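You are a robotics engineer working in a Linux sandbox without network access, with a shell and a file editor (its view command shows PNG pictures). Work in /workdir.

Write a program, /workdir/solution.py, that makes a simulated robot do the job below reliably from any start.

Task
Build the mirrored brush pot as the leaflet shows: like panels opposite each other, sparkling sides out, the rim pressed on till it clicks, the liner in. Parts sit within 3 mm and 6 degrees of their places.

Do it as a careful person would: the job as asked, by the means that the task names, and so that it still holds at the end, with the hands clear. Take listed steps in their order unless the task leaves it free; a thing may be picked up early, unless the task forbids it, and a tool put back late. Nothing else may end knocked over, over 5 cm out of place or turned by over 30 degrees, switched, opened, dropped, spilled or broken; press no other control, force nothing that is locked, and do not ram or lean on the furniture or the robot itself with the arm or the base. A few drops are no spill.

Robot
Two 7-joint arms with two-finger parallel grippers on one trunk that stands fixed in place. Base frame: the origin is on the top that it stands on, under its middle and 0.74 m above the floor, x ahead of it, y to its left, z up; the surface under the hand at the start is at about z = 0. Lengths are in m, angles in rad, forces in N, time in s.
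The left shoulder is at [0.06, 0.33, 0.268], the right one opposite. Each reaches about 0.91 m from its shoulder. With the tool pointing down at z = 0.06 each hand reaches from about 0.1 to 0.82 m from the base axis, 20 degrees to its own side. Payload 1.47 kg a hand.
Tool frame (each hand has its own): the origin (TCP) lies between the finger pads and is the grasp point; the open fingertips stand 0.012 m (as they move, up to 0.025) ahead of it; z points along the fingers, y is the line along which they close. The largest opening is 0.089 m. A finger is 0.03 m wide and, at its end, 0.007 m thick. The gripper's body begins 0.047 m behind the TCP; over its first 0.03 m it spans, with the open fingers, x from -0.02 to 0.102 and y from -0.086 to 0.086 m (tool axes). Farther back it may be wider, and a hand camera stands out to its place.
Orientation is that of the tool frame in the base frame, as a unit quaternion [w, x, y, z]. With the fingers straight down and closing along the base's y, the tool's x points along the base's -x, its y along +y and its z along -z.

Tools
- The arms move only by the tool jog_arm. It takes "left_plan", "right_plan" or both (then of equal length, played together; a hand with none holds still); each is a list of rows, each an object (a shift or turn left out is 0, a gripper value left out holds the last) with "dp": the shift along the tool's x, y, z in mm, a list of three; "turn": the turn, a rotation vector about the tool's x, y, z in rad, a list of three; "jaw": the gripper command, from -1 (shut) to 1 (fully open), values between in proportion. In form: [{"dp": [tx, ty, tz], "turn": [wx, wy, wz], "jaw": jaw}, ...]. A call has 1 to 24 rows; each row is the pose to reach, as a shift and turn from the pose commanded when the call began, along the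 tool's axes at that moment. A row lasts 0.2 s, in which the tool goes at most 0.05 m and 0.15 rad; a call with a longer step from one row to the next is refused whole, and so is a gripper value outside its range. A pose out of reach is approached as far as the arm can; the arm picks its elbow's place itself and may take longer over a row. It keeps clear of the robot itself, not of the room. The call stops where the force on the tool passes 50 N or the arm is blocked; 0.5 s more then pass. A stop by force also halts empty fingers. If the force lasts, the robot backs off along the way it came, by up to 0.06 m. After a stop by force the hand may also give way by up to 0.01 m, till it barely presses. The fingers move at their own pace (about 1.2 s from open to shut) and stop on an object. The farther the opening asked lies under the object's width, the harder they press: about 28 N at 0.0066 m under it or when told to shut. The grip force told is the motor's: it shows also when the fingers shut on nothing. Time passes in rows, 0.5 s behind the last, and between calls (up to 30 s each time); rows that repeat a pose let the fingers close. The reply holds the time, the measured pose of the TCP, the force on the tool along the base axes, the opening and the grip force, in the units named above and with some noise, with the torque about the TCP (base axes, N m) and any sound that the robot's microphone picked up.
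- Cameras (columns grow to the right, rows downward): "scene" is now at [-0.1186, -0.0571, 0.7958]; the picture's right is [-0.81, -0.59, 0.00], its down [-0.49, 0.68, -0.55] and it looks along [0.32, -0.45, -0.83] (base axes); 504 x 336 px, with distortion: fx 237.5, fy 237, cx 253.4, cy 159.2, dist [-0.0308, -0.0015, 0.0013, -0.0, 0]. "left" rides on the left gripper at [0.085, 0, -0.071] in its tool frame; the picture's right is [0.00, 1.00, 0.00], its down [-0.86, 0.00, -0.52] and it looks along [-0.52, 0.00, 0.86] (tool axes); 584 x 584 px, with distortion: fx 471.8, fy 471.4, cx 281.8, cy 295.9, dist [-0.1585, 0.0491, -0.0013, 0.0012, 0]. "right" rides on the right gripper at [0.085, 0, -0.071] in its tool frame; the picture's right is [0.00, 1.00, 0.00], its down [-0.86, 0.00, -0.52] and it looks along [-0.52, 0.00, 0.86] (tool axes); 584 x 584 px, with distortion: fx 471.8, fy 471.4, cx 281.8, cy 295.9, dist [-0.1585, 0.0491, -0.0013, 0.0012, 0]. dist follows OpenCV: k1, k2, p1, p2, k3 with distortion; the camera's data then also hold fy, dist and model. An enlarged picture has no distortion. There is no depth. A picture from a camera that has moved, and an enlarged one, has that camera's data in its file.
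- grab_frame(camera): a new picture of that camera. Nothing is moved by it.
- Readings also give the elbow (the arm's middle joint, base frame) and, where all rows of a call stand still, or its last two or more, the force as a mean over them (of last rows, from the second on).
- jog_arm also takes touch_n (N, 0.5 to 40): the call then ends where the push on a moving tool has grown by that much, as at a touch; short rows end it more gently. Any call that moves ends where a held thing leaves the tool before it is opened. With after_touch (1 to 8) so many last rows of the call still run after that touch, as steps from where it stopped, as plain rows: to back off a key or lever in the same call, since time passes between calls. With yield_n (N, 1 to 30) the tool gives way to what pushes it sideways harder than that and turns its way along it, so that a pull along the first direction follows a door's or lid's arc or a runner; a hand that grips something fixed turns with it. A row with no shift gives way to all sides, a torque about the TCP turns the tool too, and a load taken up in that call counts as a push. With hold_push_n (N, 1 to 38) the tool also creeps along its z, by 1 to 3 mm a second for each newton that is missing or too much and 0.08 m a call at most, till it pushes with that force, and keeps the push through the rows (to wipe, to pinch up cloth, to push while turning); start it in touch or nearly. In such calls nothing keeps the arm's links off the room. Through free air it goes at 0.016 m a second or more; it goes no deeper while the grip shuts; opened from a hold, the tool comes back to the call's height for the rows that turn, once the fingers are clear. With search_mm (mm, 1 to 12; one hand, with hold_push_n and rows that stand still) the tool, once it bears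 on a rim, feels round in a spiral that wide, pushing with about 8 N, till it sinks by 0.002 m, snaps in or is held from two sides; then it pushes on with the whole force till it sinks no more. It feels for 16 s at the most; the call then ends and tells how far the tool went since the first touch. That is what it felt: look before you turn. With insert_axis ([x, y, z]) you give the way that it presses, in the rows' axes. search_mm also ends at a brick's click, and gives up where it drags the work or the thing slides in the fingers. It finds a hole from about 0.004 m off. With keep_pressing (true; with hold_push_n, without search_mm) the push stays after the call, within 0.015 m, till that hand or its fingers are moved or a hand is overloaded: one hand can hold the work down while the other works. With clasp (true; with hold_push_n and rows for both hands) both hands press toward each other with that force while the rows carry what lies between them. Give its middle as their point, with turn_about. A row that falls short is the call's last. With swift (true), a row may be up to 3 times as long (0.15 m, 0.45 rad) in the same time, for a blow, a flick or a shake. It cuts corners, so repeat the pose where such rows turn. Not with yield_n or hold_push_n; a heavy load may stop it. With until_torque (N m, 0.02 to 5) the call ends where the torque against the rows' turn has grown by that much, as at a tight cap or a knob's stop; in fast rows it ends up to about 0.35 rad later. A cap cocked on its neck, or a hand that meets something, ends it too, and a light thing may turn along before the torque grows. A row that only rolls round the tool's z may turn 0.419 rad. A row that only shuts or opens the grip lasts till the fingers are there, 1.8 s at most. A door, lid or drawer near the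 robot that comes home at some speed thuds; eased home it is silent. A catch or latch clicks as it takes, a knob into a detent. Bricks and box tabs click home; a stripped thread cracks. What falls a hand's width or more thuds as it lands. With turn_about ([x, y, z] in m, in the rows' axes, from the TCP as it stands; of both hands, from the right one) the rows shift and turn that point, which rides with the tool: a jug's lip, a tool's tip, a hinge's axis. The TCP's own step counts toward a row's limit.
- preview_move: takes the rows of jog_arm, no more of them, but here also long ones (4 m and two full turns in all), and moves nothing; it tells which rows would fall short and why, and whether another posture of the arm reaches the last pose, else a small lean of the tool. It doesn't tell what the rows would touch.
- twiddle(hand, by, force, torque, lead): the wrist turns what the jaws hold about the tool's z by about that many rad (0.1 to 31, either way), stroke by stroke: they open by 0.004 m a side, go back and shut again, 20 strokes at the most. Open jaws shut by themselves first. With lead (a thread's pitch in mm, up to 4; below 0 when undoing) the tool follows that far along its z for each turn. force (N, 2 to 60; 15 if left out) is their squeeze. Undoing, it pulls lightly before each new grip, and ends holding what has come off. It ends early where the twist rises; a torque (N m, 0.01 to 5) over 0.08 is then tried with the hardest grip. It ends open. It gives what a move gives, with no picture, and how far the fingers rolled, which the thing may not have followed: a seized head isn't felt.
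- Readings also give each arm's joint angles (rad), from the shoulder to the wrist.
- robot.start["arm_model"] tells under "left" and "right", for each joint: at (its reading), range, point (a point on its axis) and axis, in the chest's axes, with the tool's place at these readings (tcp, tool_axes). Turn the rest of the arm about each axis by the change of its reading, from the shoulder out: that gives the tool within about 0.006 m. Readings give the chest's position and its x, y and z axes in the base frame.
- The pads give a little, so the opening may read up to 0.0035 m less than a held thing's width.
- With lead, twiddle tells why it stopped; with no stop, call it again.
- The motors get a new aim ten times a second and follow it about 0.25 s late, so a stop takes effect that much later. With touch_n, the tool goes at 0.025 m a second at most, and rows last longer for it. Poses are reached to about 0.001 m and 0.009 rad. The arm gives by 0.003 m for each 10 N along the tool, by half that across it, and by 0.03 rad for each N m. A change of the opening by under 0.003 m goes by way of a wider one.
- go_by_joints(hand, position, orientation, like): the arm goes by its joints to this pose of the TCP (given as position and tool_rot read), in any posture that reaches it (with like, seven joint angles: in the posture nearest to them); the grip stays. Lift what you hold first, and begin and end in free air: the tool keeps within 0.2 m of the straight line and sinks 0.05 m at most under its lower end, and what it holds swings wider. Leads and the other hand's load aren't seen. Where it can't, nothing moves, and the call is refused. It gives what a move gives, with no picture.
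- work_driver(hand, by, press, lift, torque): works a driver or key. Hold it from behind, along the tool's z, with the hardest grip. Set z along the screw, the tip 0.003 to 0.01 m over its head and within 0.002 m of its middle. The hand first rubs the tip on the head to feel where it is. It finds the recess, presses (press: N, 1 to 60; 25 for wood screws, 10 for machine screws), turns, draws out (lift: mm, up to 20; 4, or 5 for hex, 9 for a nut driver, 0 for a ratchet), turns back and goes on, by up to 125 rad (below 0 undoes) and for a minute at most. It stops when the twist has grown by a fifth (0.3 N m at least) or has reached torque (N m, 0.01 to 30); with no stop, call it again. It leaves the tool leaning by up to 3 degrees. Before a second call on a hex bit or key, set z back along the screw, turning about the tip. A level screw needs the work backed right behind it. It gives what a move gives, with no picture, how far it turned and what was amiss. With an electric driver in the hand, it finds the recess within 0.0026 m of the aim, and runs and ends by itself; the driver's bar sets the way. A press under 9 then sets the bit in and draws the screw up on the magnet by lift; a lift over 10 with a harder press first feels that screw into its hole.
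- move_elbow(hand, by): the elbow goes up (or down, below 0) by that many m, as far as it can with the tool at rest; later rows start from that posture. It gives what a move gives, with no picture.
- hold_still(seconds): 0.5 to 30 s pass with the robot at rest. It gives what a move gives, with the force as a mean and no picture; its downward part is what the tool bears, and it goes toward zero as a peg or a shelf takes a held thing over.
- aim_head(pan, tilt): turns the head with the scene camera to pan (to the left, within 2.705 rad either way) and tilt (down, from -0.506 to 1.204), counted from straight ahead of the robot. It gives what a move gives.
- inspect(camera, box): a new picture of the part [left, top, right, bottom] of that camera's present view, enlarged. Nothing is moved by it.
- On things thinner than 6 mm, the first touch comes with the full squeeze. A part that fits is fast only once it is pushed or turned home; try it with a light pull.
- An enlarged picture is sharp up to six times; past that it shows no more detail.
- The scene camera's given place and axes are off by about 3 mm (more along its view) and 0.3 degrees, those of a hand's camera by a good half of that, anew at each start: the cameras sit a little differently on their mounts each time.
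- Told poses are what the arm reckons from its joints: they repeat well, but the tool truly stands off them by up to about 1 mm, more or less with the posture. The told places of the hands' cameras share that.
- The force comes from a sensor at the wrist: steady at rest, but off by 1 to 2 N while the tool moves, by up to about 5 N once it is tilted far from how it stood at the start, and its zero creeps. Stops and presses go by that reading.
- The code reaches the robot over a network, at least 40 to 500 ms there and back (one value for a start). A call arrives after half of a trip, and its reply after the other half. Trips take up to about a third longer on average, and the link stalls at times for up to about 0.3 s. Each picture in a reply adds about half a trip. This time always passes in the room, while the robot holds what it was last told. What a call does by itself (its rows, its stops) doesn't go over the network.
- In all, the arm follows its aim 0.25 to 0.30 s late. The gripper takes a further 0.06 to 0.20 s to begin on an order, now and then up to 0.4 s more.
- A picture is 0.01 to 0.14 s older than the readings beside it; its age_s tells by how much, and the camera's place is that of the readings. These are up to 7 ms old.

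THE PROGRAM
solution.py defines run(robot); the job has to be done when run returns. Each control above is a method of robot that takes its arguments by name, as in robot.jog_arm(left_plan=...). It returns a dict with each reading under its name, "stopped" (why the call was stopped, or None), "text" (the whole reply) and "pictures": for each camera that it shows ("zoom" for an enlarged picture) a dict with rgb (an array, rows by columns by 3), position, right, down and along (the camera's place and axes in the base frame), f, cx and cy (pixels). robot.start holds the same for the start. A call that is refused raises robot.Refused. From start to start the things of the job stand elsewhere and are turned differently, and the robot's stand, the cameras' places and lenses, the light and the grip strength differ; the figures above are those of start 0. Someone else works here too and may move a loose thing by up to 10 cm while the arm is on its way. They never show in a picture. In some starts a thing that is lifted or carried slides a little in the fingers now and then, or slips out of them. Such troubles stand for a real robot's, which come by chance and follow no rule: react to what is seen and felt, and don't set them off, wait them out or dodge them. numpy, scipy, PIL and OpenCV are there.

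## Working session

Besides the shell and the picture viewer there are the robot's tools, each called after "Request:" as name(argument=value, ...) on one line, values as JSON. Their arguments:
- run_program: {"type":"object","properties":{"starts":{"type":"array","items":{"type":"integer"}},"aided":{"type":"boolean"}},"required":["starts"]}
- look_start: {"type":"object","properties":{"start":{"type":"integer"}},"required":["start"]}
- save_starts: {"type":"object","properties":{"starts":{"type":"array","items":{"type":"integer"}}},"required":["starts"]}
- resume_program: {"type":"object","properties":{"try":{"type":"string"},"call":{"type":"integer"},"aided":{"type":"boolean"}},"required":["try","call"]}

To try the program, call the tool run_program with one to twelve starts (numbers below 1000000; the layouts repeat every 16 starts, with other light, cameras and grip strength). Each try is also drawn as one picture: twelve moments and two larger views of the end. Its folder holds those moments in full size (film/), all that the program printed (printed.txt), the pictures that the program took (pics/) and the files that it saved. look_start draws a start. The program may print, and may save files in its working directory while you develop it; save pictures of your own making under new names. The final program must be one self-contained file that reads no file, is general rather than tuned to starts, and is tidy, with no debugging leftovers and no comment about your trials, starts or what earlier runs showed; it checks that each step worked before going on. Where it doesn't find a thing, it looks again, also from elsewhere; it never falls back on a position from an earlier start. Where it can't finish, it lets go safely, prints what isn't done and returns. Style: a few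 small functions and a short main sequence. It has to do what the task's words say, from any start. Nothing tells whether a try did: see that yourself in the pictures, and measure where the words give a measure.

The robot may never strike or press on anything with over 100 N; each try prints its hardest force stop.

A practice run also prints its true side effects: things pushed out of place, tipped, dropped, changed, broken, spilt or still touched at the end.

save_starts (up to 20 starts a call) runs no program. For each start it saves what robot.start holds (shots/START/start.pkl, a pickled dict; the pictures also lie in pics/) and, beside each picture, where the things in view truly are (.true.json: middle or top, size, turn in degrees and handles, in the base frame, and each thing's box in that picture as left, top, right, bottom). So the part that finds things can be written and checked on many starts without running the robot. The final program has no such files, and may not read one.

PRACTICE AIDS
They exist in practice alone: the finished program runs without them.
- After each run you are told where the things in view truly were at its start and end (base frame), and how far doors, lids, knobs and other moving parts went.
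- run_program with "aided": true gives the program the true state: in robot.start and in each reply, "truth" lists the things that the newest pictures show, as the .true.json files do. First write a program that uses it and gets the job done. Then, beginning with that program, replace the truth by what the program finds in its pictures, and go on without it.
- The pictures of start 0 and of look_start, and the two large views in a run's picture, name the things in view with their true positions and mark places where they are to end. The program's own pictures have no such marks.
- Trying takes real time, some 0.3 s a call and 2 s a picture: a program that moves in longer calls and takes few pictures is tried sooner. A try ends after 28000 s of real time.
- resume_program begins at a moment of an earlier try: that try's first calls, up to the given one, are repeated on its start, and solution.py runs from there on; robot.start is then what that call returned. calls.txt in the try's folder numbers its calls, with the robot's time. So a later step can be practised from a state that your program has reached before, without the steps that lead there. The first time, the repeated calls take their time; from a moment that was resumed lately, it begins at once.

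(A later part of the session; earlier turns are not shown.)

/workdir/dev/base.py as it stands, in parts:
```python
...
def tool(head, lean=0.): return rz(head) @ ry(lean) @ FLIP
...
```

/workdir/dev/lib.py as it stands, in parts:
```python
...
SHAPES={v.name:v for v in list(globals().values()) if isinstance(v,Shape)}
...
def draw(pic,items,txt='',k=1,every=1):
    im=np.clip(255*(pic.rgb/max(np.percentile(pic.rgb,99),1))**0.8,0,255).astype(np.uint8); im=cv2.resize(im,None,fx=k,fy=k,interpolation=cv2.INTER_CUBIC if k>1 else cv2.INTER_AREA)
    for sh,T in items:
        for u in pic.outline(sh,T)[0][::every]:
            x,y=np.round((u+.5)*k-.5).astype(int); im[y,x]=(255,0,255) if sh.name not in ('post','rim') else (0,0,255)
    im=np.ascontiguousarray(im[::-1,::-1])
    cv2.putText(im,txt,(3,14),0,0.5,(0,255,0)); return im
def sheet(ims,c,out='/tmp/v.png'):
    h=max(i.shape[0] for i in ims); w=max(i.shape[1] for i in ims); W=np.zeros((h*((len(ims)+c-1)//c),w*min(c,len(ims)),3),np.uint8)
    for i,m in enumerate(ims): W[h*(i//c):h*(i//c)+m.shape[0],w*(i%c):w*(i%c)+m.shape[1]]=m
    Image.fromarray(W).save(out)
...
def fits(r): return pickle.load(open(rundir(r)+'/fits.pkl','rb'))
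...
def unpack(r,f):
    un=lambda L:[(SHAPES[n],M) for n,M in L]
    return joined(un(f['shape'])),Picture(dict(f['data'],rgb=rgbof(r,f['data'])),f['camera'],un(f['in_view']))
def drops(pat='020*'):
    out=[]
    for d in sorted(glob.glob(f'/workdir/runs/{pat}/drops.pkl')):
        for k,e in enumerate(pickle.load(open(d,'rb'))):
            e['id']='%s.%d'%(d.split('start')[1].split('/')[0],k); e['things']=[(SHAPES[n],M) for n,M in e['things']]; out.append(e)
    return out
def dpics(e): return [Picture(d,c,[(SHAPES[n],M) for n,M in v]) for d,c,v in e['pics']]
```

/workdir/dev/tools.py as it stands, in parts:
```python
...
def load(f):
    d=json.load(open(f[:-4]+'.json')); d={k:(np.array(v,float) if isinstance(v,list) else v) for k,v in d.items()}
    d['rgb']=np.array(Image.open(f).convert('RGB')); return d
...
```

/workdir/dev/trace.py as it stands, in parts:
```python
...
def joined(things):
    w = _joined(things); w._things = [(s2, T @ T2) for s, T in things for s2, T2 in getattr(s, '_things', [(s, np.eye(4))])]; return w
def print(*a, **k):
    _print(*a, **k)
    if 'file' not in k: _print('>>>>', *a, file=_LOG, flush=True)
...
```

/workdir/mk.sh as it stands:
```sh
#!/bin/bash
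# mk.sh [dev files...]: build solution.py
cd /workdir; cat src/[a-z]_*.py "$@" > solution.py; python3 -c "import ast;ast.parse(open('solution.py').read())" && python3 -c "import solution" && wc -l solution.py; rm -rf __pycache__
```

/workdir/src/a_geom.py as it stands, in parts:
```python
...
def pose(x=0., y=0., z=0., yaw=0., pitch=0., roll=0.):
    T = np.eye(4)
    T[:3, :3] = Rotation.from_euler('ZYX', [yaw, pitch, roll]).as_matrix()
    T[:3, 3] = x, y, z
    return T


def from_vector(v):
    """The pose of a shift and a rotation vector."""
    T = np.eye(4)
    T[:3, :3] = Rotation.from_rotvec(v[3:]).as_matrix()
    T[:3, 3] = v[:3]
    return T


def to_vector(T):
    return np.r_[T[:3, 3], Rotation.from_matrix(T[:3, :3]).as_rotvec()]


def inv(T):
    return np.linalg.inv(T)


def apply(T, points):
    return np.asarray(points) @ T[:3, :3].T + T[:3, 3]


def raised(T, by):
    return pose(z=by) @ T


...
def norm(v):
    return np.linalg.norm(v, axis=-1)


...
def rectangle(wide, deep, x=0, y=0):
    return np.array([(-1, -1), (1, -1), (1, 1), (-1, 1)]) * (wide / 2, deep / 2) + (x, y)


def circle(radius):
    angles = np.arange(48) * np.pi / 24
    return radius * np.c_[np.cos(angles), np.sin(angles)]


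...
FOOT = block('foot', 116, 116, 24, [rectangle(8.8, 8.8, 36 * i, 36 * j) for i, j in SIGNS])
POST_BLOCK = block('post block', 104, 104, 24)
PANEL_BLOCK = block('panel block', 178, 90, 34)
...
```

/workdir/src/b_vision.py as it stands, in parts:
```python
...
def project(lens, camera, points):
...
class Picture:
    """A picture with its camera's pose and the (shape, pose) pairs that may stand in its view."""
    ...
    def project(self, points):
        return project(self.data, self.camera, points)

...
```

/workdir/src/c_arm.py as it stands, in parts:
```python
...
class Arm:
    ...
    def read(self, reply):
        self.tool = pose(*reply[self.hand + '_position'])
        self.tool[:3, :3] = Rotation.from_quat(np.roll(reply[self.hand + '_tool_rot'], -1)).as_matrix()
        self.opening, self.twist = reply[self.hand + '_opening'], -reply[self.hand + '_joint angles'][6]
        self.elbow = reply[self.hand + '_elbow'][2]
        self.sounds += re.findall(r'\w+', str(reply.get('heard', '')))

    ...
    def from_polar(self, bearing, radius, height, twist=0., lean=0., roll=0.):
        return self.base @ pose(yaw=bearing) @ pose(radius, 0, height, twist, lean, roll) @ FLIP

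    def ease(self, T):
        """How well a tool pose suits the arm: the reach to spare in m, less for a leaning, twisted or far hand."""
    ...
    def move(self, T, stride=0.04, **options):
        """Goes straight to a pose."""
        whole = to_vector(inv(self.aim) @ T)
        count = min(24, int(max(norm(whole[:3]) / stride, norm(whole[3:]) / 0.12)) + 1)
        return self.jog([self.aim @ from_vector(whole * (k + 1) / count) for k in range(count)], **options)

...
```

View /tmp/v.png

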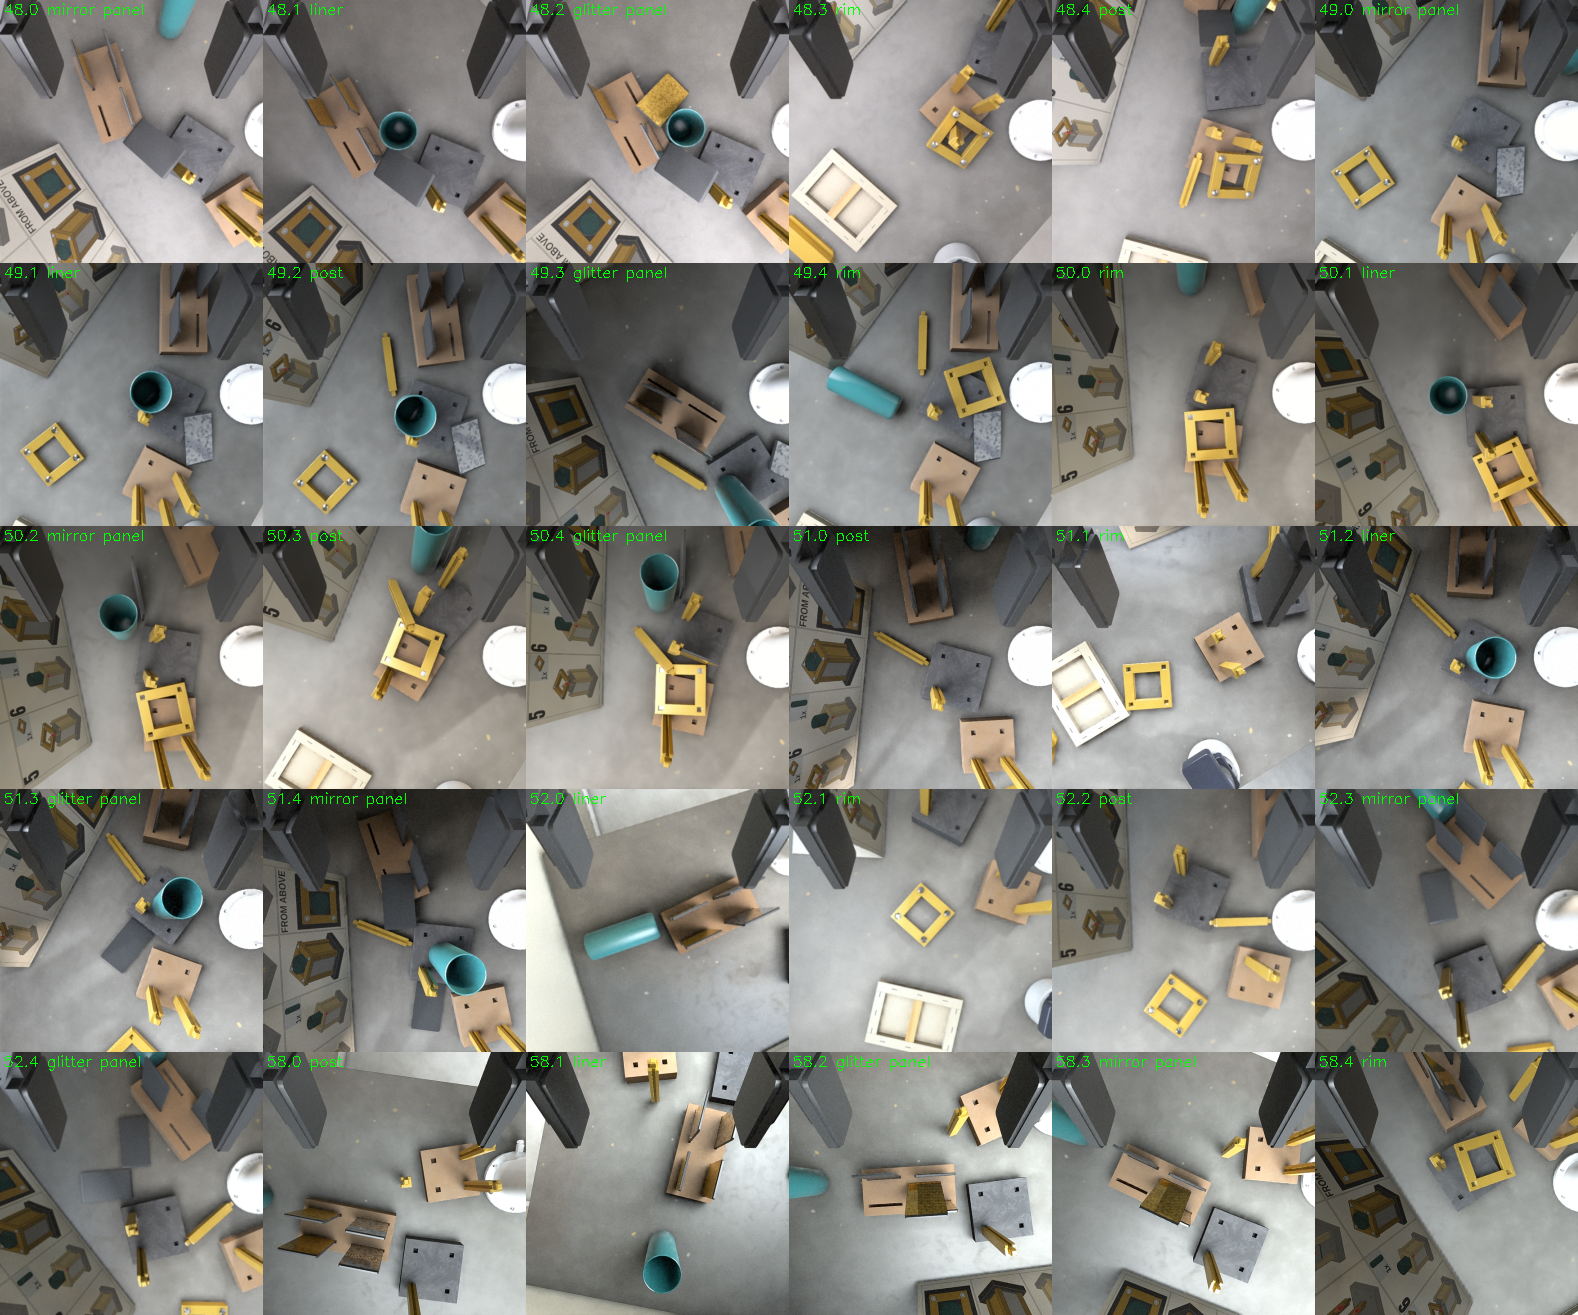

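```bash
cd /workdir && cat > dev/elbow.py <<'E'
exec(open('/workdir/dev/lib.py').read())
for r in sorted(glob.glob('runs/%s*'%sys.argv[1])):
    q=np.load(r+'/q.npy'); calls=open(r+'/calls.txt').read().split('\n'); L={l.split()[0]:l.split()[2] for l in open(r+'/log.txt') if l[0].isdigit()}
    R=Rotation.from_quat(np.roll(q[:,4:8],-1,1)).as_matrix(); S=np.array([.06,-.33,.268]); w=q[:,1:4]-.247*R[:,:,2]-S; e=q[:,8:11]-S
    a=w/norm(w)[:,None]; up=np.array([0,0,1.])-a*a[:,2:]; up/=norm(up)[:,None]; side=np.cross(a,up)
    sw=np.degrees(np.arctan2((e*side).sum(1),(e*up).sum(1)))
    print(r,'elbow min %.0f'%(q[:,10].min()*1000),'swivel',np.percentile(np.abs(sw),[50,90,100]).round(),'min wrist r %.0f'%(norm(w[:,:2]).min()*1000),open(r+'/calls.txt').read().count('move_elbow'))
    if len(sys.argv)>2:
        for i in np.where(q[:,10]<float(sys.argv[2]))[0][:14]: print('  ',int(q[i,0]),calls[int(q[i,0])-1].split()[-1][:4],L.get(str(int(q[i,0]))),'wr %.0f b%.0f z%.0f'%(norm(w[i,:2])*1000,np.degrees(np.arctan2(w[i,1],w[i,0])),w[i,2]*1000),'e%.0f sw%.0f'%(q[i,10]*1000,sw[i]),q[i,11:].round(1))
E
python3 dev/elbow.py 020; python3 dev/elbow.py 020_start48 0.4;  python3 dev/elbow.py 020_start51 0.36; python3 - <<'E'
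import pickle,glob
s=pickle.load(open(sorted(glob.glob('/workdir/shots/*/start.pkl'))[0],'rb')); print(s['arm_model']['right'])
E
```

```text
runs/020_start48 elbow min 241 swivel [ 27.  89. 107.] min wrist r 116 10
runs/020_start49 elbow min 258 swivel [17. 42. 95.] min wrist r 101 10
runs/020_start50 elbow min 253 swivel [11. 55. 98.] min wrist r 136 9
runs/020_start51 elbow min 292 swivel [ 23.  72. 102.] min wrist r 141 11
runs/020_start52 elbow min 292 swivel [28. 67. 94.] min wrist r 130 9
runs/020_start58 elbow min 279 swivel [ 20.  59. 106.] min wrist r 138 6
runs/020_start48 elbow min 241 swivel [ 27.  89. 107.] min wrist r 116 10
   19 jog_ travel<view wr 302 b56 z260 e379 sw-76 [-0.5 -1.3  0.9  2.3  0.3  1.9  1.5]
   22 jog_ travel<view wr 116 b77 z263 e371 sw4 [ 1.4 -1.4 -0.   2.8 -0.5  1.4  0.9]
   23 jog_ travel<view wr 290 b43 z263 e282 sw102 [ 2.5 -1.7 -0.8  2.3 -0.5  1.9 -1. ]
   24 jog_ travel<view wr 250 b40 z260 e269 sw103 [ 2.5 -1.7 -0.7  2.4 -0.4  2.  -1. ]
   39 jog_ travel<calibrate wr 169 b-22 z199 e393 sw-33 [-0.9 -1.3  0.4  2.9  0.4  1.6  1.2]
   40 jog_ travel<calibrate wr 171 b-22 z199 e395 sw-33 [-0.9 -1.3  0.4  2.8  0.4  1.6  1.2]
   46 jog_ travel<view wr 298 b-40 z237 e321 sw88 [ 0.9 -1.5 -0.9  2.4 -0.3  1.7 -2. ]
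   47 jog_ travel<view wr 214 b-56 z238 e258 sw98 [ 0.6 -1.7 -0.7  2.6 -0.1  1.9 -1.9]
   49 move travel<take_hold wr 215 b-56 z237 e258 sw98 [ 0.6 -1.7 -0.7  2.6 -0.1  1.9 -1.9]
   127 jog_ move<drop wr 227 b-93 z230 e380 sw61 [-0.5 -1.3 -0.7  2.7 -0.1  1.5 -1.6]
   150 jog_ travel<take_hold wr 202 b72 z296 e391 sw-66 [ 0.  -1.3  0.5  2.4  0.6  2.1  0.3]
   156 jog_ move<drop wr 203 b72 z34 e396 sw57 [ 2.1 -1.2 -1.2  3.1 -1.   1.1  1.9]
   160 jog_ travel<view wr 180 b33 z293 e394 sw53 [ 1.6 -1.3 -0.4  2.6 -0.5  1.6  0.5]
   161 jog_ travel<view wr 291 b7 z240 e248 sw107 [ 1.9 -1.8 -0.8  2.4 -0.6  1.9 -0.8]
runs/020_start51 elbow min 292 swivel [ 23.  72. 102.] min wrist r 141 11
   19 jog_ travel<view wr 141 b-5 z263 e321 sw65 [ 1.  -1.6 -0.5  2.7 -0.8  1.5  0.6]
   20 jog_ travel<view wr 323 b19 z263 e292 sw102 [ 2.2 -1.6 -0.8  2.2 -0.5  2.  -1.1]
   21 jog_ travel<view wr 337 b28 z260 e301 sw100 [ 2.4 -1.6 -0.9  2.2 -0.5  2.  -1.2]
   46 jog_ travel<view wr 194 b111 z231 e319 sw-75 [ 0.7 -1.5  0.7  2.7  0.2  1.8  2.3]
   87 jog_ travel<take_hold wr 210 b42 z179 e329 sw70 [ 1.9 -1.5 -0.8  2.8 -0.8  1.8 -1.5]
   89 jog_ move<take_hold wr 210 b42 z164 e324 sw70 [ 1.9 -1.5 -0.8  2.8 -0.8  1.7 -1.5]
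   90 jog_ move<take_hold wr 210 b42 z109 e306 sw74 [ 1.8 -1.5 -1.   2.9 -1.   1.7 -1.5]
   91 jog_ grip<take_hold wr 211 b42 z109 e307 sw73 [ 1.8 -1.5 -1.   2.9 -1.   1.7 -1.5]
   92 jog_ move<drop wr 211 b42 z139 e314 sw72 [ 1.8 -1.5 -0.9  2.9 -0.9  1.7 -1.5]
   109 jog_ travel<take_hold wr 355 b69 z72 e299 sw-86 [-0.4 -1.5  1.4  2.5  1.4  1.6  1.6]
   111 jog_ move<take_hold wr 354 b69 z61 e296 sw-86 [-0.3 -1.5  1.4  2.5  1.4  1.6  1.6]
   112 jog_ move<take_hold wr 354 b69 z7 e315 sw-81 [-0.3 -1.4  1.6  2.5  1.5  1.4  1.6]
   113 jog_ grip<take_hold wr 353 b69 z7 e315 sw-81 [-0.3 -1.4  1.6  2.5  1.5  1.4  1.6]
   114 jog_ move<drop wr 353 b69 z36 e327 sw-79 [-0.3 -1.4  1.5  2.5  1.4  1.5  1.6]
{'at': [-1.51128, -0.26372, -0.03281, 1.97327, -0.00855, 1.431, 1.59942], 'range': [[-3.05433, 3.05433], [-2.02458, 2.05949], [-3.05433, 3.05433], [-0.05236, 3.15905], [-3.05433, 3.05433], [-1.65806, 3.10669], [-3.05433, 3.05433]], 'point': [[0.06, -0.33, 0.0], [0.06, -0.33, 0.0], [0.0555, -0.2537, 0.2829], [0.0568, -0.3044, 0.2966], [0.0663, -0.6542, 0.326], [0.0663, -0.6542, 0.326], [0.0685, -0.7303, 0.229]], 'axis': [[0.0, 0.0, 1.0], [0.9982, 0.0595, 0.0], [-0.0155, 0.2603, 0.9654], [0.9996, 0.0279, 0.0085], [0.0288, -0.99, -0.1383], [0.9996, 0.0291, 0.0001], [0.0001, -0.001, -1.0]], 'slides': [False, False, False, False, False, False, False], 'tcp': [0.0685, -0.7304, 0.0792], 'tool_axes': [[-1.0, -0.0005, -0.0001], [-0.0005, 1.0, -0.001], [0.0001, -0.001, -1.0]]}
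```

```bash
cd /workdir && cat > dev/x1.py <<'E'

def _run(robot):
    left = Arm(robot, 'left')
    left.move(raised(left.tool, 0.38 - left.tool[2, 3]))
    left.move(pose(*((0.36, 0.2, 0.38) - left.tool[:3, 3])) @ left.tool)
    arm = Arm(robot, 'right'); rng = np.random.default_rng(1)
    for k in range(22):
        p = np.array([rng.uniform(-1.7, 1.6), rng.uniform(0.12, 0.33), 0.32, rng.uniform(-2.7, 2.7), rng.choice([0, 0, 0.35, -0.55, 0.8, -0.8]), 0])
        T = arm.from_polar(*p)
        if arm.ease(T) < -0.02: continue
        w = apply(inv(arm.base) @ T, (0, 0, -0.247)); b = np.arctan2(w[1], w[0])
        like = [b, -1., 0, 2.5, 0, 1.5, -(p[3] + p[0] - b)]
        t0 = _time.time()
        try:
            r = robot.go_by_joints(hand='right', position=list(T[:3, 3]), orientation=list(np.roll(Rotation.from_matrix(T[:3, :3]).as_quat(), 1)), like=like)
            arm.read(r); arm.aim = arm.tool
            print(p.round(2).tolist(), 'wr%.0f b%.1f' % (norm(w[:2]) * 1000, b), 't%.1f real %.1f' % (r['clock'], _time.time() - t0), np.array(r['right_joint angles']), 'e%.0f' % (arm.elbow * 1000), 'err %.1f' % (norm(to_vector(inv(T) @ arm.tool)[:3]) * 1000), r['stopped'])
            if k < 2: print(r['text'][:300])
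        except robot.Refused as e: print(p.round(2).tolist(), 'REFUSED', str(e)[:200], 'real %.1f' % (_time.time() - t0))
    r = robot.move_elbow(hand='right', by=0.25); print(r['text'][:500])
E
./mk.sh dev/trace.py dev/x1.py
```

```text
892 solution.py
```

Request:
run_program(starts=[48], aided=true)

```text
start 48: the program ran to its end; ended at 82 s after 25 calls; force stops 0; side effects: none; picture: runs/021_start48/film.png
truly, at the start (base frame, m): stone pot foot middle [0.213, -0.393, 0.012], turned 106.0 degrees; grooved post middle [0.194, -0.213, 0.079], turned 177.0 degrees; crushed mirror panel middle [0.289, -0.536, 0.064], turned -107.0 degrees; grooved post middle [0.191, -0.271, 0.079], turned 177.0 degrees; glitter panel middle [0.259, -0.625, 0.064], turned -107.0 degrees; grooved post middle [0.252, -0.216, 0.079], turned 177.0 degrees; crushed mirror panel middle [0.339, -0.551, 0.064], turned -107.0 degrees; grooved post middle [0.249, -0.274, 0.079], turned 177.0 degrees; glitter panel middle [0.308, -0.64, 0.064], turned -107.0 degrees; teal pot liner middle [0.113, -0.635, 0.068], turned -17.0 degrees; square pot rim middle [0.082, -0.177, 0.009], turned -176.0 degrees; braced canvas middle [0.27, 0.045, 0.008], turned 0.0 degrees; panel block middle [0.299, -0.588, 0.017], turned -107.0 degrees; short frame moulding middle [0.275, 0.167, 0.011], turned -180.0 degrees; post block middle [0.221, -0.244, 0.012], turned -93.0 degrees; brush pot leaflet middle [0.545, -0.362, 0.133], turned -91.0 degrees
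truly, at the end (base frame, m): stone pot foot middle [0.213, -0.393, 0.012], turned 106.0 degrees; grooved post middle [0.194, -0.213, 0.079], turned 177.0 degrees; crushed mirror panel middle [0.289, -0.536, 0.064], turned -107.0 degrees; grooved post middle [0.191, -0.271, 0.079], turned 177.0 degrees; glitter panel middle [0.259, -0.625, 0.064], turned -107.0 degrees; grooved post middle [0.252, -0.216, 0.079], turned 177.0 degrees; crushed mirror panel middle [0.339, -0.551, 0.064], turned -107.0 degrees; grooved post middle [0.249, -0.274, 0.079], turned 177.0 degrees; glitter panel middle [0.308, -0.64, 0.064], turned -107.0 degrees; teal pot liner middle [0.113, -0.635, 0.068], turned -17.0 degrees; square pot rim middle [0.082, -0.177, 0.009], turned -176.0 degrees; post block middle [0.221, -0.244, 0.012], turned -93.0 degrees; short frame moulding middle [0.275, 0.167, 0.011], turned -180.0 degrees; short frame moulding middle [0.275, 0.245, 0.011], turned -180.0 degrees; braced canvas middle [0.27, 0.045, 0.008], turned 0.0 degrees; brush pot leaflet middle [0.545, -0.362, 0.133], turned -91.0 degrees
0.8, 0.0] wr261 b0.8 t22.2 real 2.3 [ 0.4 -0.8  0.3  2.5 -0.4  1.8 -1. ] e510 err 0.4 None
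[-0.7, 0.22, 0.32, -1.98, 0.35, 0.0] wr198 b-1.1 t26.1 real 1.5 [-0.9 -1.  -0.1  2.6  0.2  1.5  1.7] e466 err 0.3 None
[-1.03, 0.18, 0.32, 1.35, 0.35, 0.0] wr210 b-0.6 t30.1 real 1.7 [-0.9 -1.   0.1  2.5 -0.2  1.7 -1.1] e480 err 0.4 None
[0.69, 0.23, 0.32, -1.2, -0.8, 0.0] wr237 b1.5 t34.0 real 1.5 [ 0.8 -1.   0.4  2.6 -0.4  1.5  1.7] e471 err 0.3 None
[-1.17, 0.32, 0.32, 0.09, 0.0, 0.0] wr324 b-1.2 t36.8 real 1.3 [-0.8 -0.6 -0.3  2.3 -0.2  1.4  0.1] e543 err 0.8 None
[0.36, 0.28, 0.32, 0.61, 0.0, 0.0] wr283 b0.4 t39.1 real 1.0 [ 0.6 -0.7 -0.2  2.4 -0.1  1.5 -0.5] e526 err 0.5 None
[-1.49, 0.25, 0.32, 1.9, 0.35, 0.0] wr241 b-1.2 t42.0 real 1.3 [-1.3 -0.8  0.1  2.5 -0.3  1.5 -1.6] e501 err 0.6 None
[0.26, 0.17, 0.32, 1.84, -0.55, 0.0] wr243 b-0.3 t44.1 real 0.9 [-0.1 -0.8 -0.2  2.5  0.3  1.8 -2.2] e505 err 1.0 None
[-0.01, 0.28, 0.32, -1.9, -0.55, 0.0] wr343 b0.4 t49.7 real 2.3 [-0.2 -0.5  0.4  2.3 -0.3  1.6  2.1] e548 err 0.5 None
[1.0, 0.26, 0.32, 1.55, -0.8, 0.0] wr315 b0.4 t55.2 real 2.2 [ 0.9 -0.6 -0.4  2.4  0.5  1.6 -2. ] e538 err 0.4 None
[0.95, 0.16, 0.32, -2.26, 0.0, 0.0] wr160 b0.9 t60.7 real 2.3 [ 0.9 -1.1  0.   2.6  0.   1.7  2.2] e439 err 0.6 None
[1.12, 0.3, 0.32, 2.03, 0.0, 0.0] wr301 b1.1 t66.4 real 2.3 [ 0.8 -0.6  0.2  2.3  0.1  1.4 -2.2] e534 err 0.2 None
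[-0.8, 0.12, 0.32, 0.79, 0.35, 0.0] wr191 b-0.5 t69.0 real 1.5 [-0.9 -1.   0.2  2.5 -0.   1.9 -0.8] e460 err 0.7 None
[0.68, 0.3, 0.32, -1.18, 0.35, 0.0] wr337 b0.4 t71.6 real 1.1 [ 0.  -0.5  0.3  2.2  0.4  1.7  0.8] e549 err 1.1 None
[0.41, 0.29, 0.32, 2.5, 0.0, 0.0] wr289 b0.4 t75.9 real 1.9 [ 0.6 -0.7 -0.2  2.3 -0.1  1.5 -2.4] e530 err 0.4 None
[-1.2, 0.22, 0.32, 2.13, 0.8, 0.0] wr197 b-0.3 t78.3 real 1.3 [-0.8 -1.1  0.3  2.7 -0.5  1.5 -1.6] e438 err 0.7 None
[0.25, 0.13, 0.32, 0.94, 0.35, 0.0] wr188 b0.6 t80.5 real 1.2 [ 0.3 -1.   0.2  2.5 -0.1  1.9 -0.8] e463 err 0.7 None
clock: 81.6
left_position: [0.36, 0.1999, 0.3797]
left_tool_rot: [0.0, 0.0, 1.0, 0.0]
left_force: [-0.3, -0.2, 0.0]
left_torque: [0.04, -0.05, -0.01]
left_opening: 0.0889
left_gripper_force: 0.1
left_joint angles: [0.578, -0.496, -0.12, 2.068, -0.056, 1.567, -2.67]
left_elbow: [-0.015, 0.3861, 0.5509]
right_position: [0.1812, -0.2998, 0.3199]
right_tool_rot: [0.097, 0.818, 0.549, -0.144]
right_force: [0.1, -0.2, 0.4]
right_torque: [0.05, 0.0, -0.01]
right_opening: 0.0889
right_gripper_force: 0.1
VERDICT 0 parts, worst mm/deg
```

```bash
cd /workdir && cat > dev/st.py <<'E'
def edge_cloud(pictures):
    """The points in space that the edges in the first picture stand for, by where the other pictures agree."""
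    first, heights = pictures[0], np.arange(-0.004, 0.19, 0.001)
    logs = [np.log(picture.smooth + 40) for picture in pictures]
    details = [np.uint8(128 + 127 * np.tanh(8 * (log - cv2.GaussianBlur(log, (0, 0), 2.5)))) for log in logs]
    rows, columns = np.nonzero(cv2.Canny(np.uint8(120 * (logs[0] - 3.6)), 12, 24))
    lens = first.data
    def rays(pixels):
        way = np.c_[(pixels - (lens['cx'], lens['cy'])) / lens['f'], np.ones(len(pixels))] @ first.camera[:3, :3].T
        return first.camera[:3, 3] + (heights - first.camera[2, 3])[:, None, None] * way / way[:, 2:]
    corners = np.float32(rectangle(400, 400, 292, 292))
    costs = []
    for plane in rays(corners):
        warps = [cv2.warpPerspective(detail, cv2.getPerspectiveTransform(np.float32(picture.project(plane)), corners), detail.shape[1::-1])
                 for picture, detail in zip(pictures[1:], details[1:])]
        costs.append([cv2.blur(cv2.absdiff(warp, details[0]), (5, 5))[rows, columns].sum(1) for warp in warps])
    costs = np.array(costs, float) / cv2.blur(cv2.absdiff(details[0], np.full_like(details[0], 128)), (5, 5))[rows, columns].sum(1).clip(1)
    cost = costs.clip(0, 1).mean(1)
    best = cost.argmin(0)
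    rival = np.where(np.abs(heights[:, None] - heights[best]) > 0.008, cost, 1).min(0)
    sure = (cost.min(0) < 0.6) & (rival - cost.min(0) > 0.1)
    return rays(np.c_[columns, rows][sure])[best[sure], np.arange(sure.sum())]

def distance(shape, points):
    return np.min([(points @ planes[:, :3].T + planes[:, 3]).max(-1) for planes in shape.solids], 0)
E
cat > dev/t11.py <<'E'
exec(open('/workdir/dev/lib.py').read()); exec(open('/workdir/dev/st.py').read())
ims=[]; C={}
for e in drops():
    P=dpics(e); t0=time.time(); c=edge_cloud(P); dt=time.time()-t0; C[e['id']]=c
    d=distance(joined(e['things']),c); k=(c[:,2]>.0028)&(d>.003)
    im=(P[0].rgb*.5).astype(np.uint8)
    col=cv2.applyColorMap(np.uint8(np.sqrt(c[:,2].clip(0)/.19)*255)[:,None],cv2.COLORMAP_JET)[:,0,::-1]
    for u,cc in zip(P[0].project(c[k]),col[k]): cv2.circle(im,tuple(np.round(u).astype(int).tolist()),2,cc.tolist(),-1)
    im=np.ascontiguousarray(cv2.resize(im,None,fx=.45,fy=.45,interpolation=cv2.INTER_AREA)[::-1,::-1]); cv2.putText(im,e['id']+e['shape'],(3,14),0,.5,(255,255,255)); ims.append(im)
    print(e['id'],len(c),k.sum(),'%.1f'%dt,end='; ')
sheet(ims,6); pickle.dump(C,open('/tmp/clouds.pkl','wb'))
E
python3 dev/t11.py
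```

```text
48.0 12086 7886 6.2; 48.1 9705 5169 6.7; 48.2 11827 7633 6.2; 48.3 8839 6259 6.6; 48.4 9000 6340 5.0; 49.0 10333 4652 6.6; 49.1 10767 6211 6.0; 49.2 12204 7944 6.5; 49.3 12593 9463 5.4; 49.4 9562 6302 5.3; 50.0 10277 7097 7.0; 50.1 14311 10437 5.1; 50.2 12510 9169 7.2; 50.3 8927 6288 5.0; 50.4 9801 7690 6.9; 51.0 12645 8692 8.0; 51.1 7139 4609 7.5; 51.2 9963 7167 8.6; 51.3 10432 7410 7.6; 51.4 12395 9480 6.4; 52.0 2286 1031 3.5; 52.1 6801 4494 3.4; 52.2 8663 5602 3.7; 52.3 9387 5386 4.2; 52.4 11352 6996 4.0; 58.0 7064 791 3.6; 58.1 4174 1009 3.6; 58.2 8692 4039 3.9; 58.3 7883 2689 3.9; 58.4 13948 11855 4.1; 
```

View /tmp/v.png

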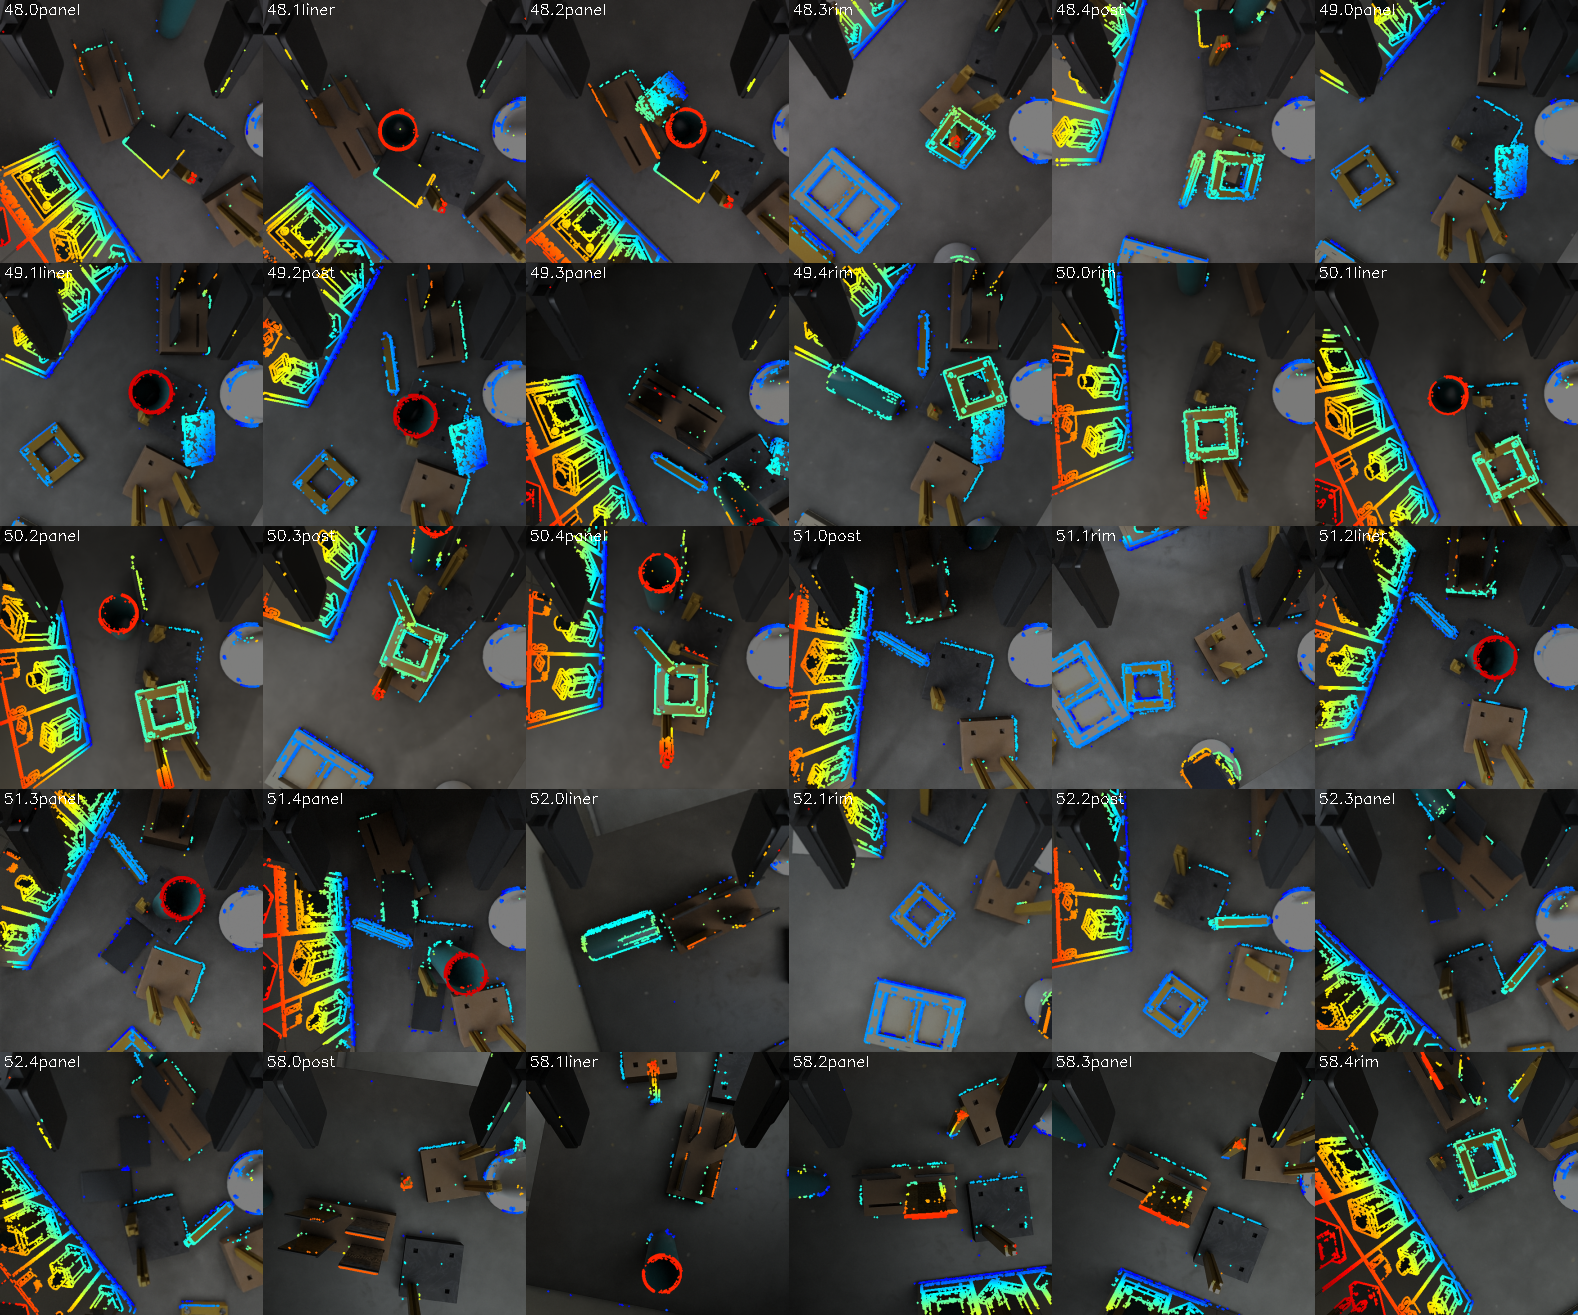

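```bash
cd /workdir && cat > /tmp/a.py <<'E'
exec(open('/workdir/dev/lib.py').read()); exec(open('/workdir/dev/st.py').read())
C=pickle.load(open('/tmp/clouds.pkl','rb'))
for e in drops()[::2]+[x for x in drops() if x['id'] in('52.3',)]:
    c=C[e['id']]; o=''
    for s,T in e['things']:
        if s in (FOOT,POST_BLOCK,PANEL_BLOCK):
            p=apply(T,s.points[s.points[:,2]>s.top-1e-5]); tr=cKDTree(p); sh=np.zeros(3)
            for it in range(30):
                d,i=tr.query(c-sh,distance_upper_bound=.005); m=d<.005
                if m.sum()<50: break
                sh=(c[m]-p[i[m]]).mean(0)
            o+=' %s %s'%(s.name[:3],(sh*1000).round(1))
    for t in e['pics'][0][0]['truth']:
        if t['centre'][2]<.003: m=norm(c-t['centre'])<.05; o+=' FLAT %s'%(np.percentile(c[m,2],[10,30,50,70,90])*1000)
    print(e['id'],re.sub(' +',' ',o), (c[:,2]<.0028).sum())
E
python3 /tmp/a.py
```

```text
48.0  foo [-0.8 -0.1 -3.6] pan [-0.6 -2.6 -1.8] pos [-0.9 1. -3. ] 1167
48.2  foo [-2.3 1. -5.1] pan [-1.7 -1.9 -1.9] pos [-0. 2.4 -4.6] 1348
48.4  foo [ 0. -1.7 -4.8] pan [0. 0. 0.] pos [-0.4 -1.3 -3.4] 1079
49.1  foo [-0.4 1.1 0.9] pan [-1.9 -0.9 -3.4] pos [-1.3 0.1 -2. ] 1064
49.3  foo [ 0.4 1. -0.6] pan [-0.8 -0.5 -2.1] pos [0. 0. 0.] 970
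50.0  foo [ 1.2 -2.7 -1.6] pan [-2.3 -0.8 -2.2] pos [-1.8 -1.8 -2.2] 1035
50.2  foo [ 1.1 -2.2 -1.5] pan [-2.2 -0.9 -1.4] pos [-2.4 -1.8 -1.5] 891
50.4  foo [ 0.1 0.8 -1.6] pan [0. 0. 0.] pos [-2.1 -0.7 -2.4] 922
51.1  foo [ 0.5 -2.3 -1.1] pan [0. 0. 0.] pos [ 0.1 -1.3 -2.1] 1257
51.3  foo [-2.1 -2.4 -2.4] pan [ 1. -1.5 -2. ] pos [-2.9 -2.8 -2.7] FLAT [-1. 1. 2. 2. 3.] 1073
52.0  foo [0. 0. 0.] pan [-0. 0.9 0.7] pos [0. 0. 0.] 766
52.2  foo [-3. -2.7 -4.1] pan [0. 0. 0.] pos [-2.1 -0.9 -1.3] 1308
52.4  foo [-2. -1.1 -3.6] pan [-1. -1.7 -1.5] pos [-1.4 -0.6 -0.1] FLAT [-2. -1. 0. 1. 2.] FLAT [-3. -1. 0. 1. 1.] 1878
58.1  foo [0.5 1.7 0.3] pan [ 0.7 0. -1.3] pos [-1.8 0.8 -1.4] 920
58.3  foo [-1.3 -0.5 -2. ] pan [-1. -0.7 -1.4] pos [-2. 0.5 -2.7] 774
52.3  foo [-0.8 -0.7 -2.6] pan [-2.4 -1.6 -1.4] pos [-2.5 -0.2 0. ] FLAT [-2. 0. 0. 1. 3.] 1313
```

```bash
cd /workdir && cat >> dev/st.py <<'E'

class Pictures(Picture):
    """Several pictures that count as one."""

    def __init__(self, pictures):
        self.pictures = pictures
        self.field, self.smooth = np.vstack([p.field for p in pictures]), np.vstack([p.smooth for p in pictures])

    def outline(self, shape, T):
        pixels, normals, motion = zip(*[picture.outline(shape, T) for picture in self.pictures])
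        tops = np.cumsum([0] + [len(picture.rgb) for picture in self.pictures])
        return np.vstack([p + (0, top) for p, top in zip(pixels, tops)]), np.vstack(normals), np.vstack(motion)

def thinned(points, step):
    return points[np.unique(np.round(points / step), axis=0, return_index=True)[1]]

def snuggle(shape, T, cloud):
    """Draws a shape from a rough pose onto a cloud of edge points. Gives how well it fits, and the pose."""
    own = cKDTree(shape.points)
    for reach in np.geomspace(0.03, 0.003, 14):
        near = apply(inv(T), cloud.data[cloud.query_ball_point(apply(T, (0, 0, shape.top / 2)), 0.085)])
        gap, nearest = cloud.query(apply(T, shape.points))
        off, mine = own.query(near)
        a, b = np.vstack([shape.points, shape.points[mine]]), np.vstack([apply(inv(T), cloud.data[nearest]), near])
        weight = np.r_[(1 + (gap / reach) ** 2) ** -2 / len(gap), (1 + (off / reach) ** 2) ** -2 / (len(off) + 1)]
        ca, cb = np.average(a, 0, weight), np.average(b, 0, weight)
        turn = Rotation.align_vectors(b - cb, a - ca, weight)[0].as_rotvec()
        T = T @ from_vector(np.r_[cb, 1.5 * turn]) @ pose(*(cb - ca) / 2 - ca)
    outside = distance(shape, near)
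    return min((gap < 0.003).sum(), (off < 0.003).sum()) - ((outside > 0.004) & (outside < 0.015)).sum(), T

def guesses(shape, cloud):
    tree, found = cKDTree(cloud), []
    seeds = thinned(np.array([cloud[near].mean(0) for near in tree.query_ball_point(thinned(cloud, 0.01), 0.07)]), 0.03)
    turns = Rotation.random(400, random_state=0).as_rotvec()
    for k, turn in enumerate(turns):
        found.append(snuggle(shape, from_vector(np.r_[seeds[k % len(seeds)], turn]) @ pose(z=-shape.top / 2), tree))
    return sorted(found, key=lambda f: -f[0]), len(seeds)
E
cat > dev/t12.py <<'E'
exec(open('/workdir/dev/lib.py').read()); exec(open('/workdir/dev/st.py').read())
import warnings; warnings.simplefilter('ignore')
C=pickle.load(open('/tmp/clouds.pkl','rb')); ims=[]
N={'post':'grooved','panel':'r panel','rim':'rim','liner':'liner'}
for e in drops():
    S=copy(SHAPES[e['shape']]); S.points=thinned(S.points,.004); c=C[e['id']]; t0=time.time()
    c=thinned(c[distance(joined(e['things']),c)>.003],.003); c=c[cKDTree(joined(e['things']).points).query(c)[0]>.006]
    c=c[cKDTree(c).query(c,4)[0][:,3]<.007]
    G,ns=guesses(S,c); s,T=G[0]
    mid=apply(T,[0,0,{'post':.055,'rim':.009}.get(S.name,S.top/2)])
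    t=min([t for t in e['pics'][0][0]['truth'] if N[S.name] in t['name']],key=lambda t:norm(t['centre']-mid))
    print(e['id'],S.name,len(c),ns,[g[0].item() for g in G[:40:8]],((mid-t['centre'])*1000).round(),t['tilt'],'%.0f'%np.degrees(np.arccos(T[2,2])),'%.0fs'%(time.time()-t0))
    d,cam,v=e['pics'][0]; ims.append(draw(Picture(d,cam),[(SHAPES[S.name],T)],e['id']+S.name,.45))
sheet(ims,6)
E
python3 dev/t12.py
```

```text
48.0 panel 2930 55 [39, 7, 6, 5, 4] [ 0. -2.  2.] 59 121 7s
48.1 liner 1998 41 [74, 9, 7, 6, 5] [  0.   1. 135.] 0 179 6s
48.2 panel 2863 48 [54, 43, 10, 6, 5] [-4. -1. -3.] 111 111 7s
48.3 rim 2773 65 [124, 7, 3, -2, -5] [-1. -2. -2.] 18 18 7s
48.4 post 2948 64 [85, 67, 65, 59, 51] [-24. 151. -19.] 108 90 8s
49.0 panel 1977 46 [72, 20, 11, 9, 7] [-3. -0.  3.] 99 82 5s
49.1 liner 2486 57 [76, 10, 7, 5, 4] [ -1.  -0. 136.] 0 179 6s
49.2 post 3202 64 [84, 63, 54, 27, 22] [-6.  2.  3.] 90 90 8s
49.3 panel 3621 77 [13, 9, 7, 6, 5] [-103. -189.  -92.] 0 93 7s
49.4 rim 2857 71 [93, 7, 4, 3, 2] [-1. -1. -2.] 172 172 8s
50.0 rim 2897 65 [118, 29, 3, 2, -2] [-1. -1.  2.] 180 0 8s
50.1 liner 3858 72 [70, 8, 6, 0, -6] [-0. -2. -0.] 0 1 8s
50.2 panel 3353 69 [32, 10, 8, 6, 5] [-3. -2. -2.] 90 91 6s
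50.3 post 2781 65 [46, 28, 26, 21, 20] [-1. -1. -1.] 113 112 6s
50.4 panel 2978 67 [17, 8, 8, 6, 5] [ 59. -89.  62.] 0 87 5s
51.0 post 3532 74 [101, 62, 37, 28, 24] [ 2. -3.  2.] 90 90 7s
51.1 rim 2302 56 [9, 5, 2, 0, -4] [-249. -165.   -3.] 180 12 6s
51.2 liner 3099 59 [76, 14, 6, 4, 3] [ -1.  -0. 136.] 0 179 5s
51.3 panel 3027 52 [47, 33, 8, 6, 4] [1. 1. 1.] 90 90 5s
51.4 panel 3777 81 [37, 7, 3, 2, -3] [ 1.  4. -4.] 90 90 5s
52.0 liner 764 36 [23, 11, 8, 7, 7] [-2. -1.  1.] 90 90 4s
52.1 rim 2224 50 [72, 40, 12, 7, 6] [-1. -1.  0.] 0 171 6s
52.2 post 2480 69 [59, 35, 25, 19, 15] [4. 2. 5.] 100 100 6s
52.3 panel 2388 52 [14, 9, 7, 7, 6] [  10. -111.  -61.] 2 88 5s
52.4 panel 3326 66 [30, 7, 5, 2, -1] [-2. -4. -5.] 90 90 5s
58.0 post 547 30 [43, 39, 33, 33, 32] [-12.  85. -68.] 0 77 4s
58.1 liner 593 32 [73, 68, 11, 10, 9] [ 0.  1. -0.] 0 1 3s
58.2 panel 1839 51 [63, 56, 20, 11, 9] [1. 1. 1.] 27 153 6s
58.3 panel 1289 40 [51, 16, 14, 12, 10] [ 1. -0.  1.] 27 154 6s
58.4 rim 4190 88 [122, 86, 11, 6, 2] [-3.  0.  4.] 174 6 10s
```

```bash
cd /workdir
cat > /tmp/a.py <<'E'
exec(open('/workdir/dev/lib.py').read())
s=pickle.load(open(sorted(glob.glob('/workdir/shots/*/start.pkl'))[0],'rb')); m=s['arm_model']['left']; print(m['at'],m['range'],np.round(m['axis'],1).tolist())
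ims=[]
for r in ['019_52','019_49']:
  for k,f in enumerate(fits(r)):
    if f['who'].startswith('measure') and f['shape'][0][0]=='post':
        sh,p=unpack(r,f); u=p.project(apply(f['T']@f['shape'][0][1],[0,0,0.])).astype(int); y=max(u[1],45)
        ims.append(cv2.resize(p.rgb[y-45:y+55,u[0]-50:u[0]+50],None,fx=3,fy=3,interpolation=cv2.INTER_CUBIC)[::-1,::-1])
sheet(ims,4)
E
python3 /tmp/a.py
```

```text
[0.44017, 0.17837, 0.29496, 1.59052, -0.05271, 1.38073, -2.39913] [[-3.05433, 3.05433], [-2.02458, 2.05949], [-3.05433, 3.05433], [-0.05236, 3.15905], [-3.05433, 3.05433], [-1.65806, 3.10669], [-3.05433, 3.05433]] [[0.0, 0.0, -1.0], [0.4, 0.9, 0.0], [-0.2, 0.1, -1.0], [0.7, 0.7, -0.1], [-0.7, 0.7, 0.2], [0.7, 0.7, 0.0], [0.0, -0.0, 1.0]]
```

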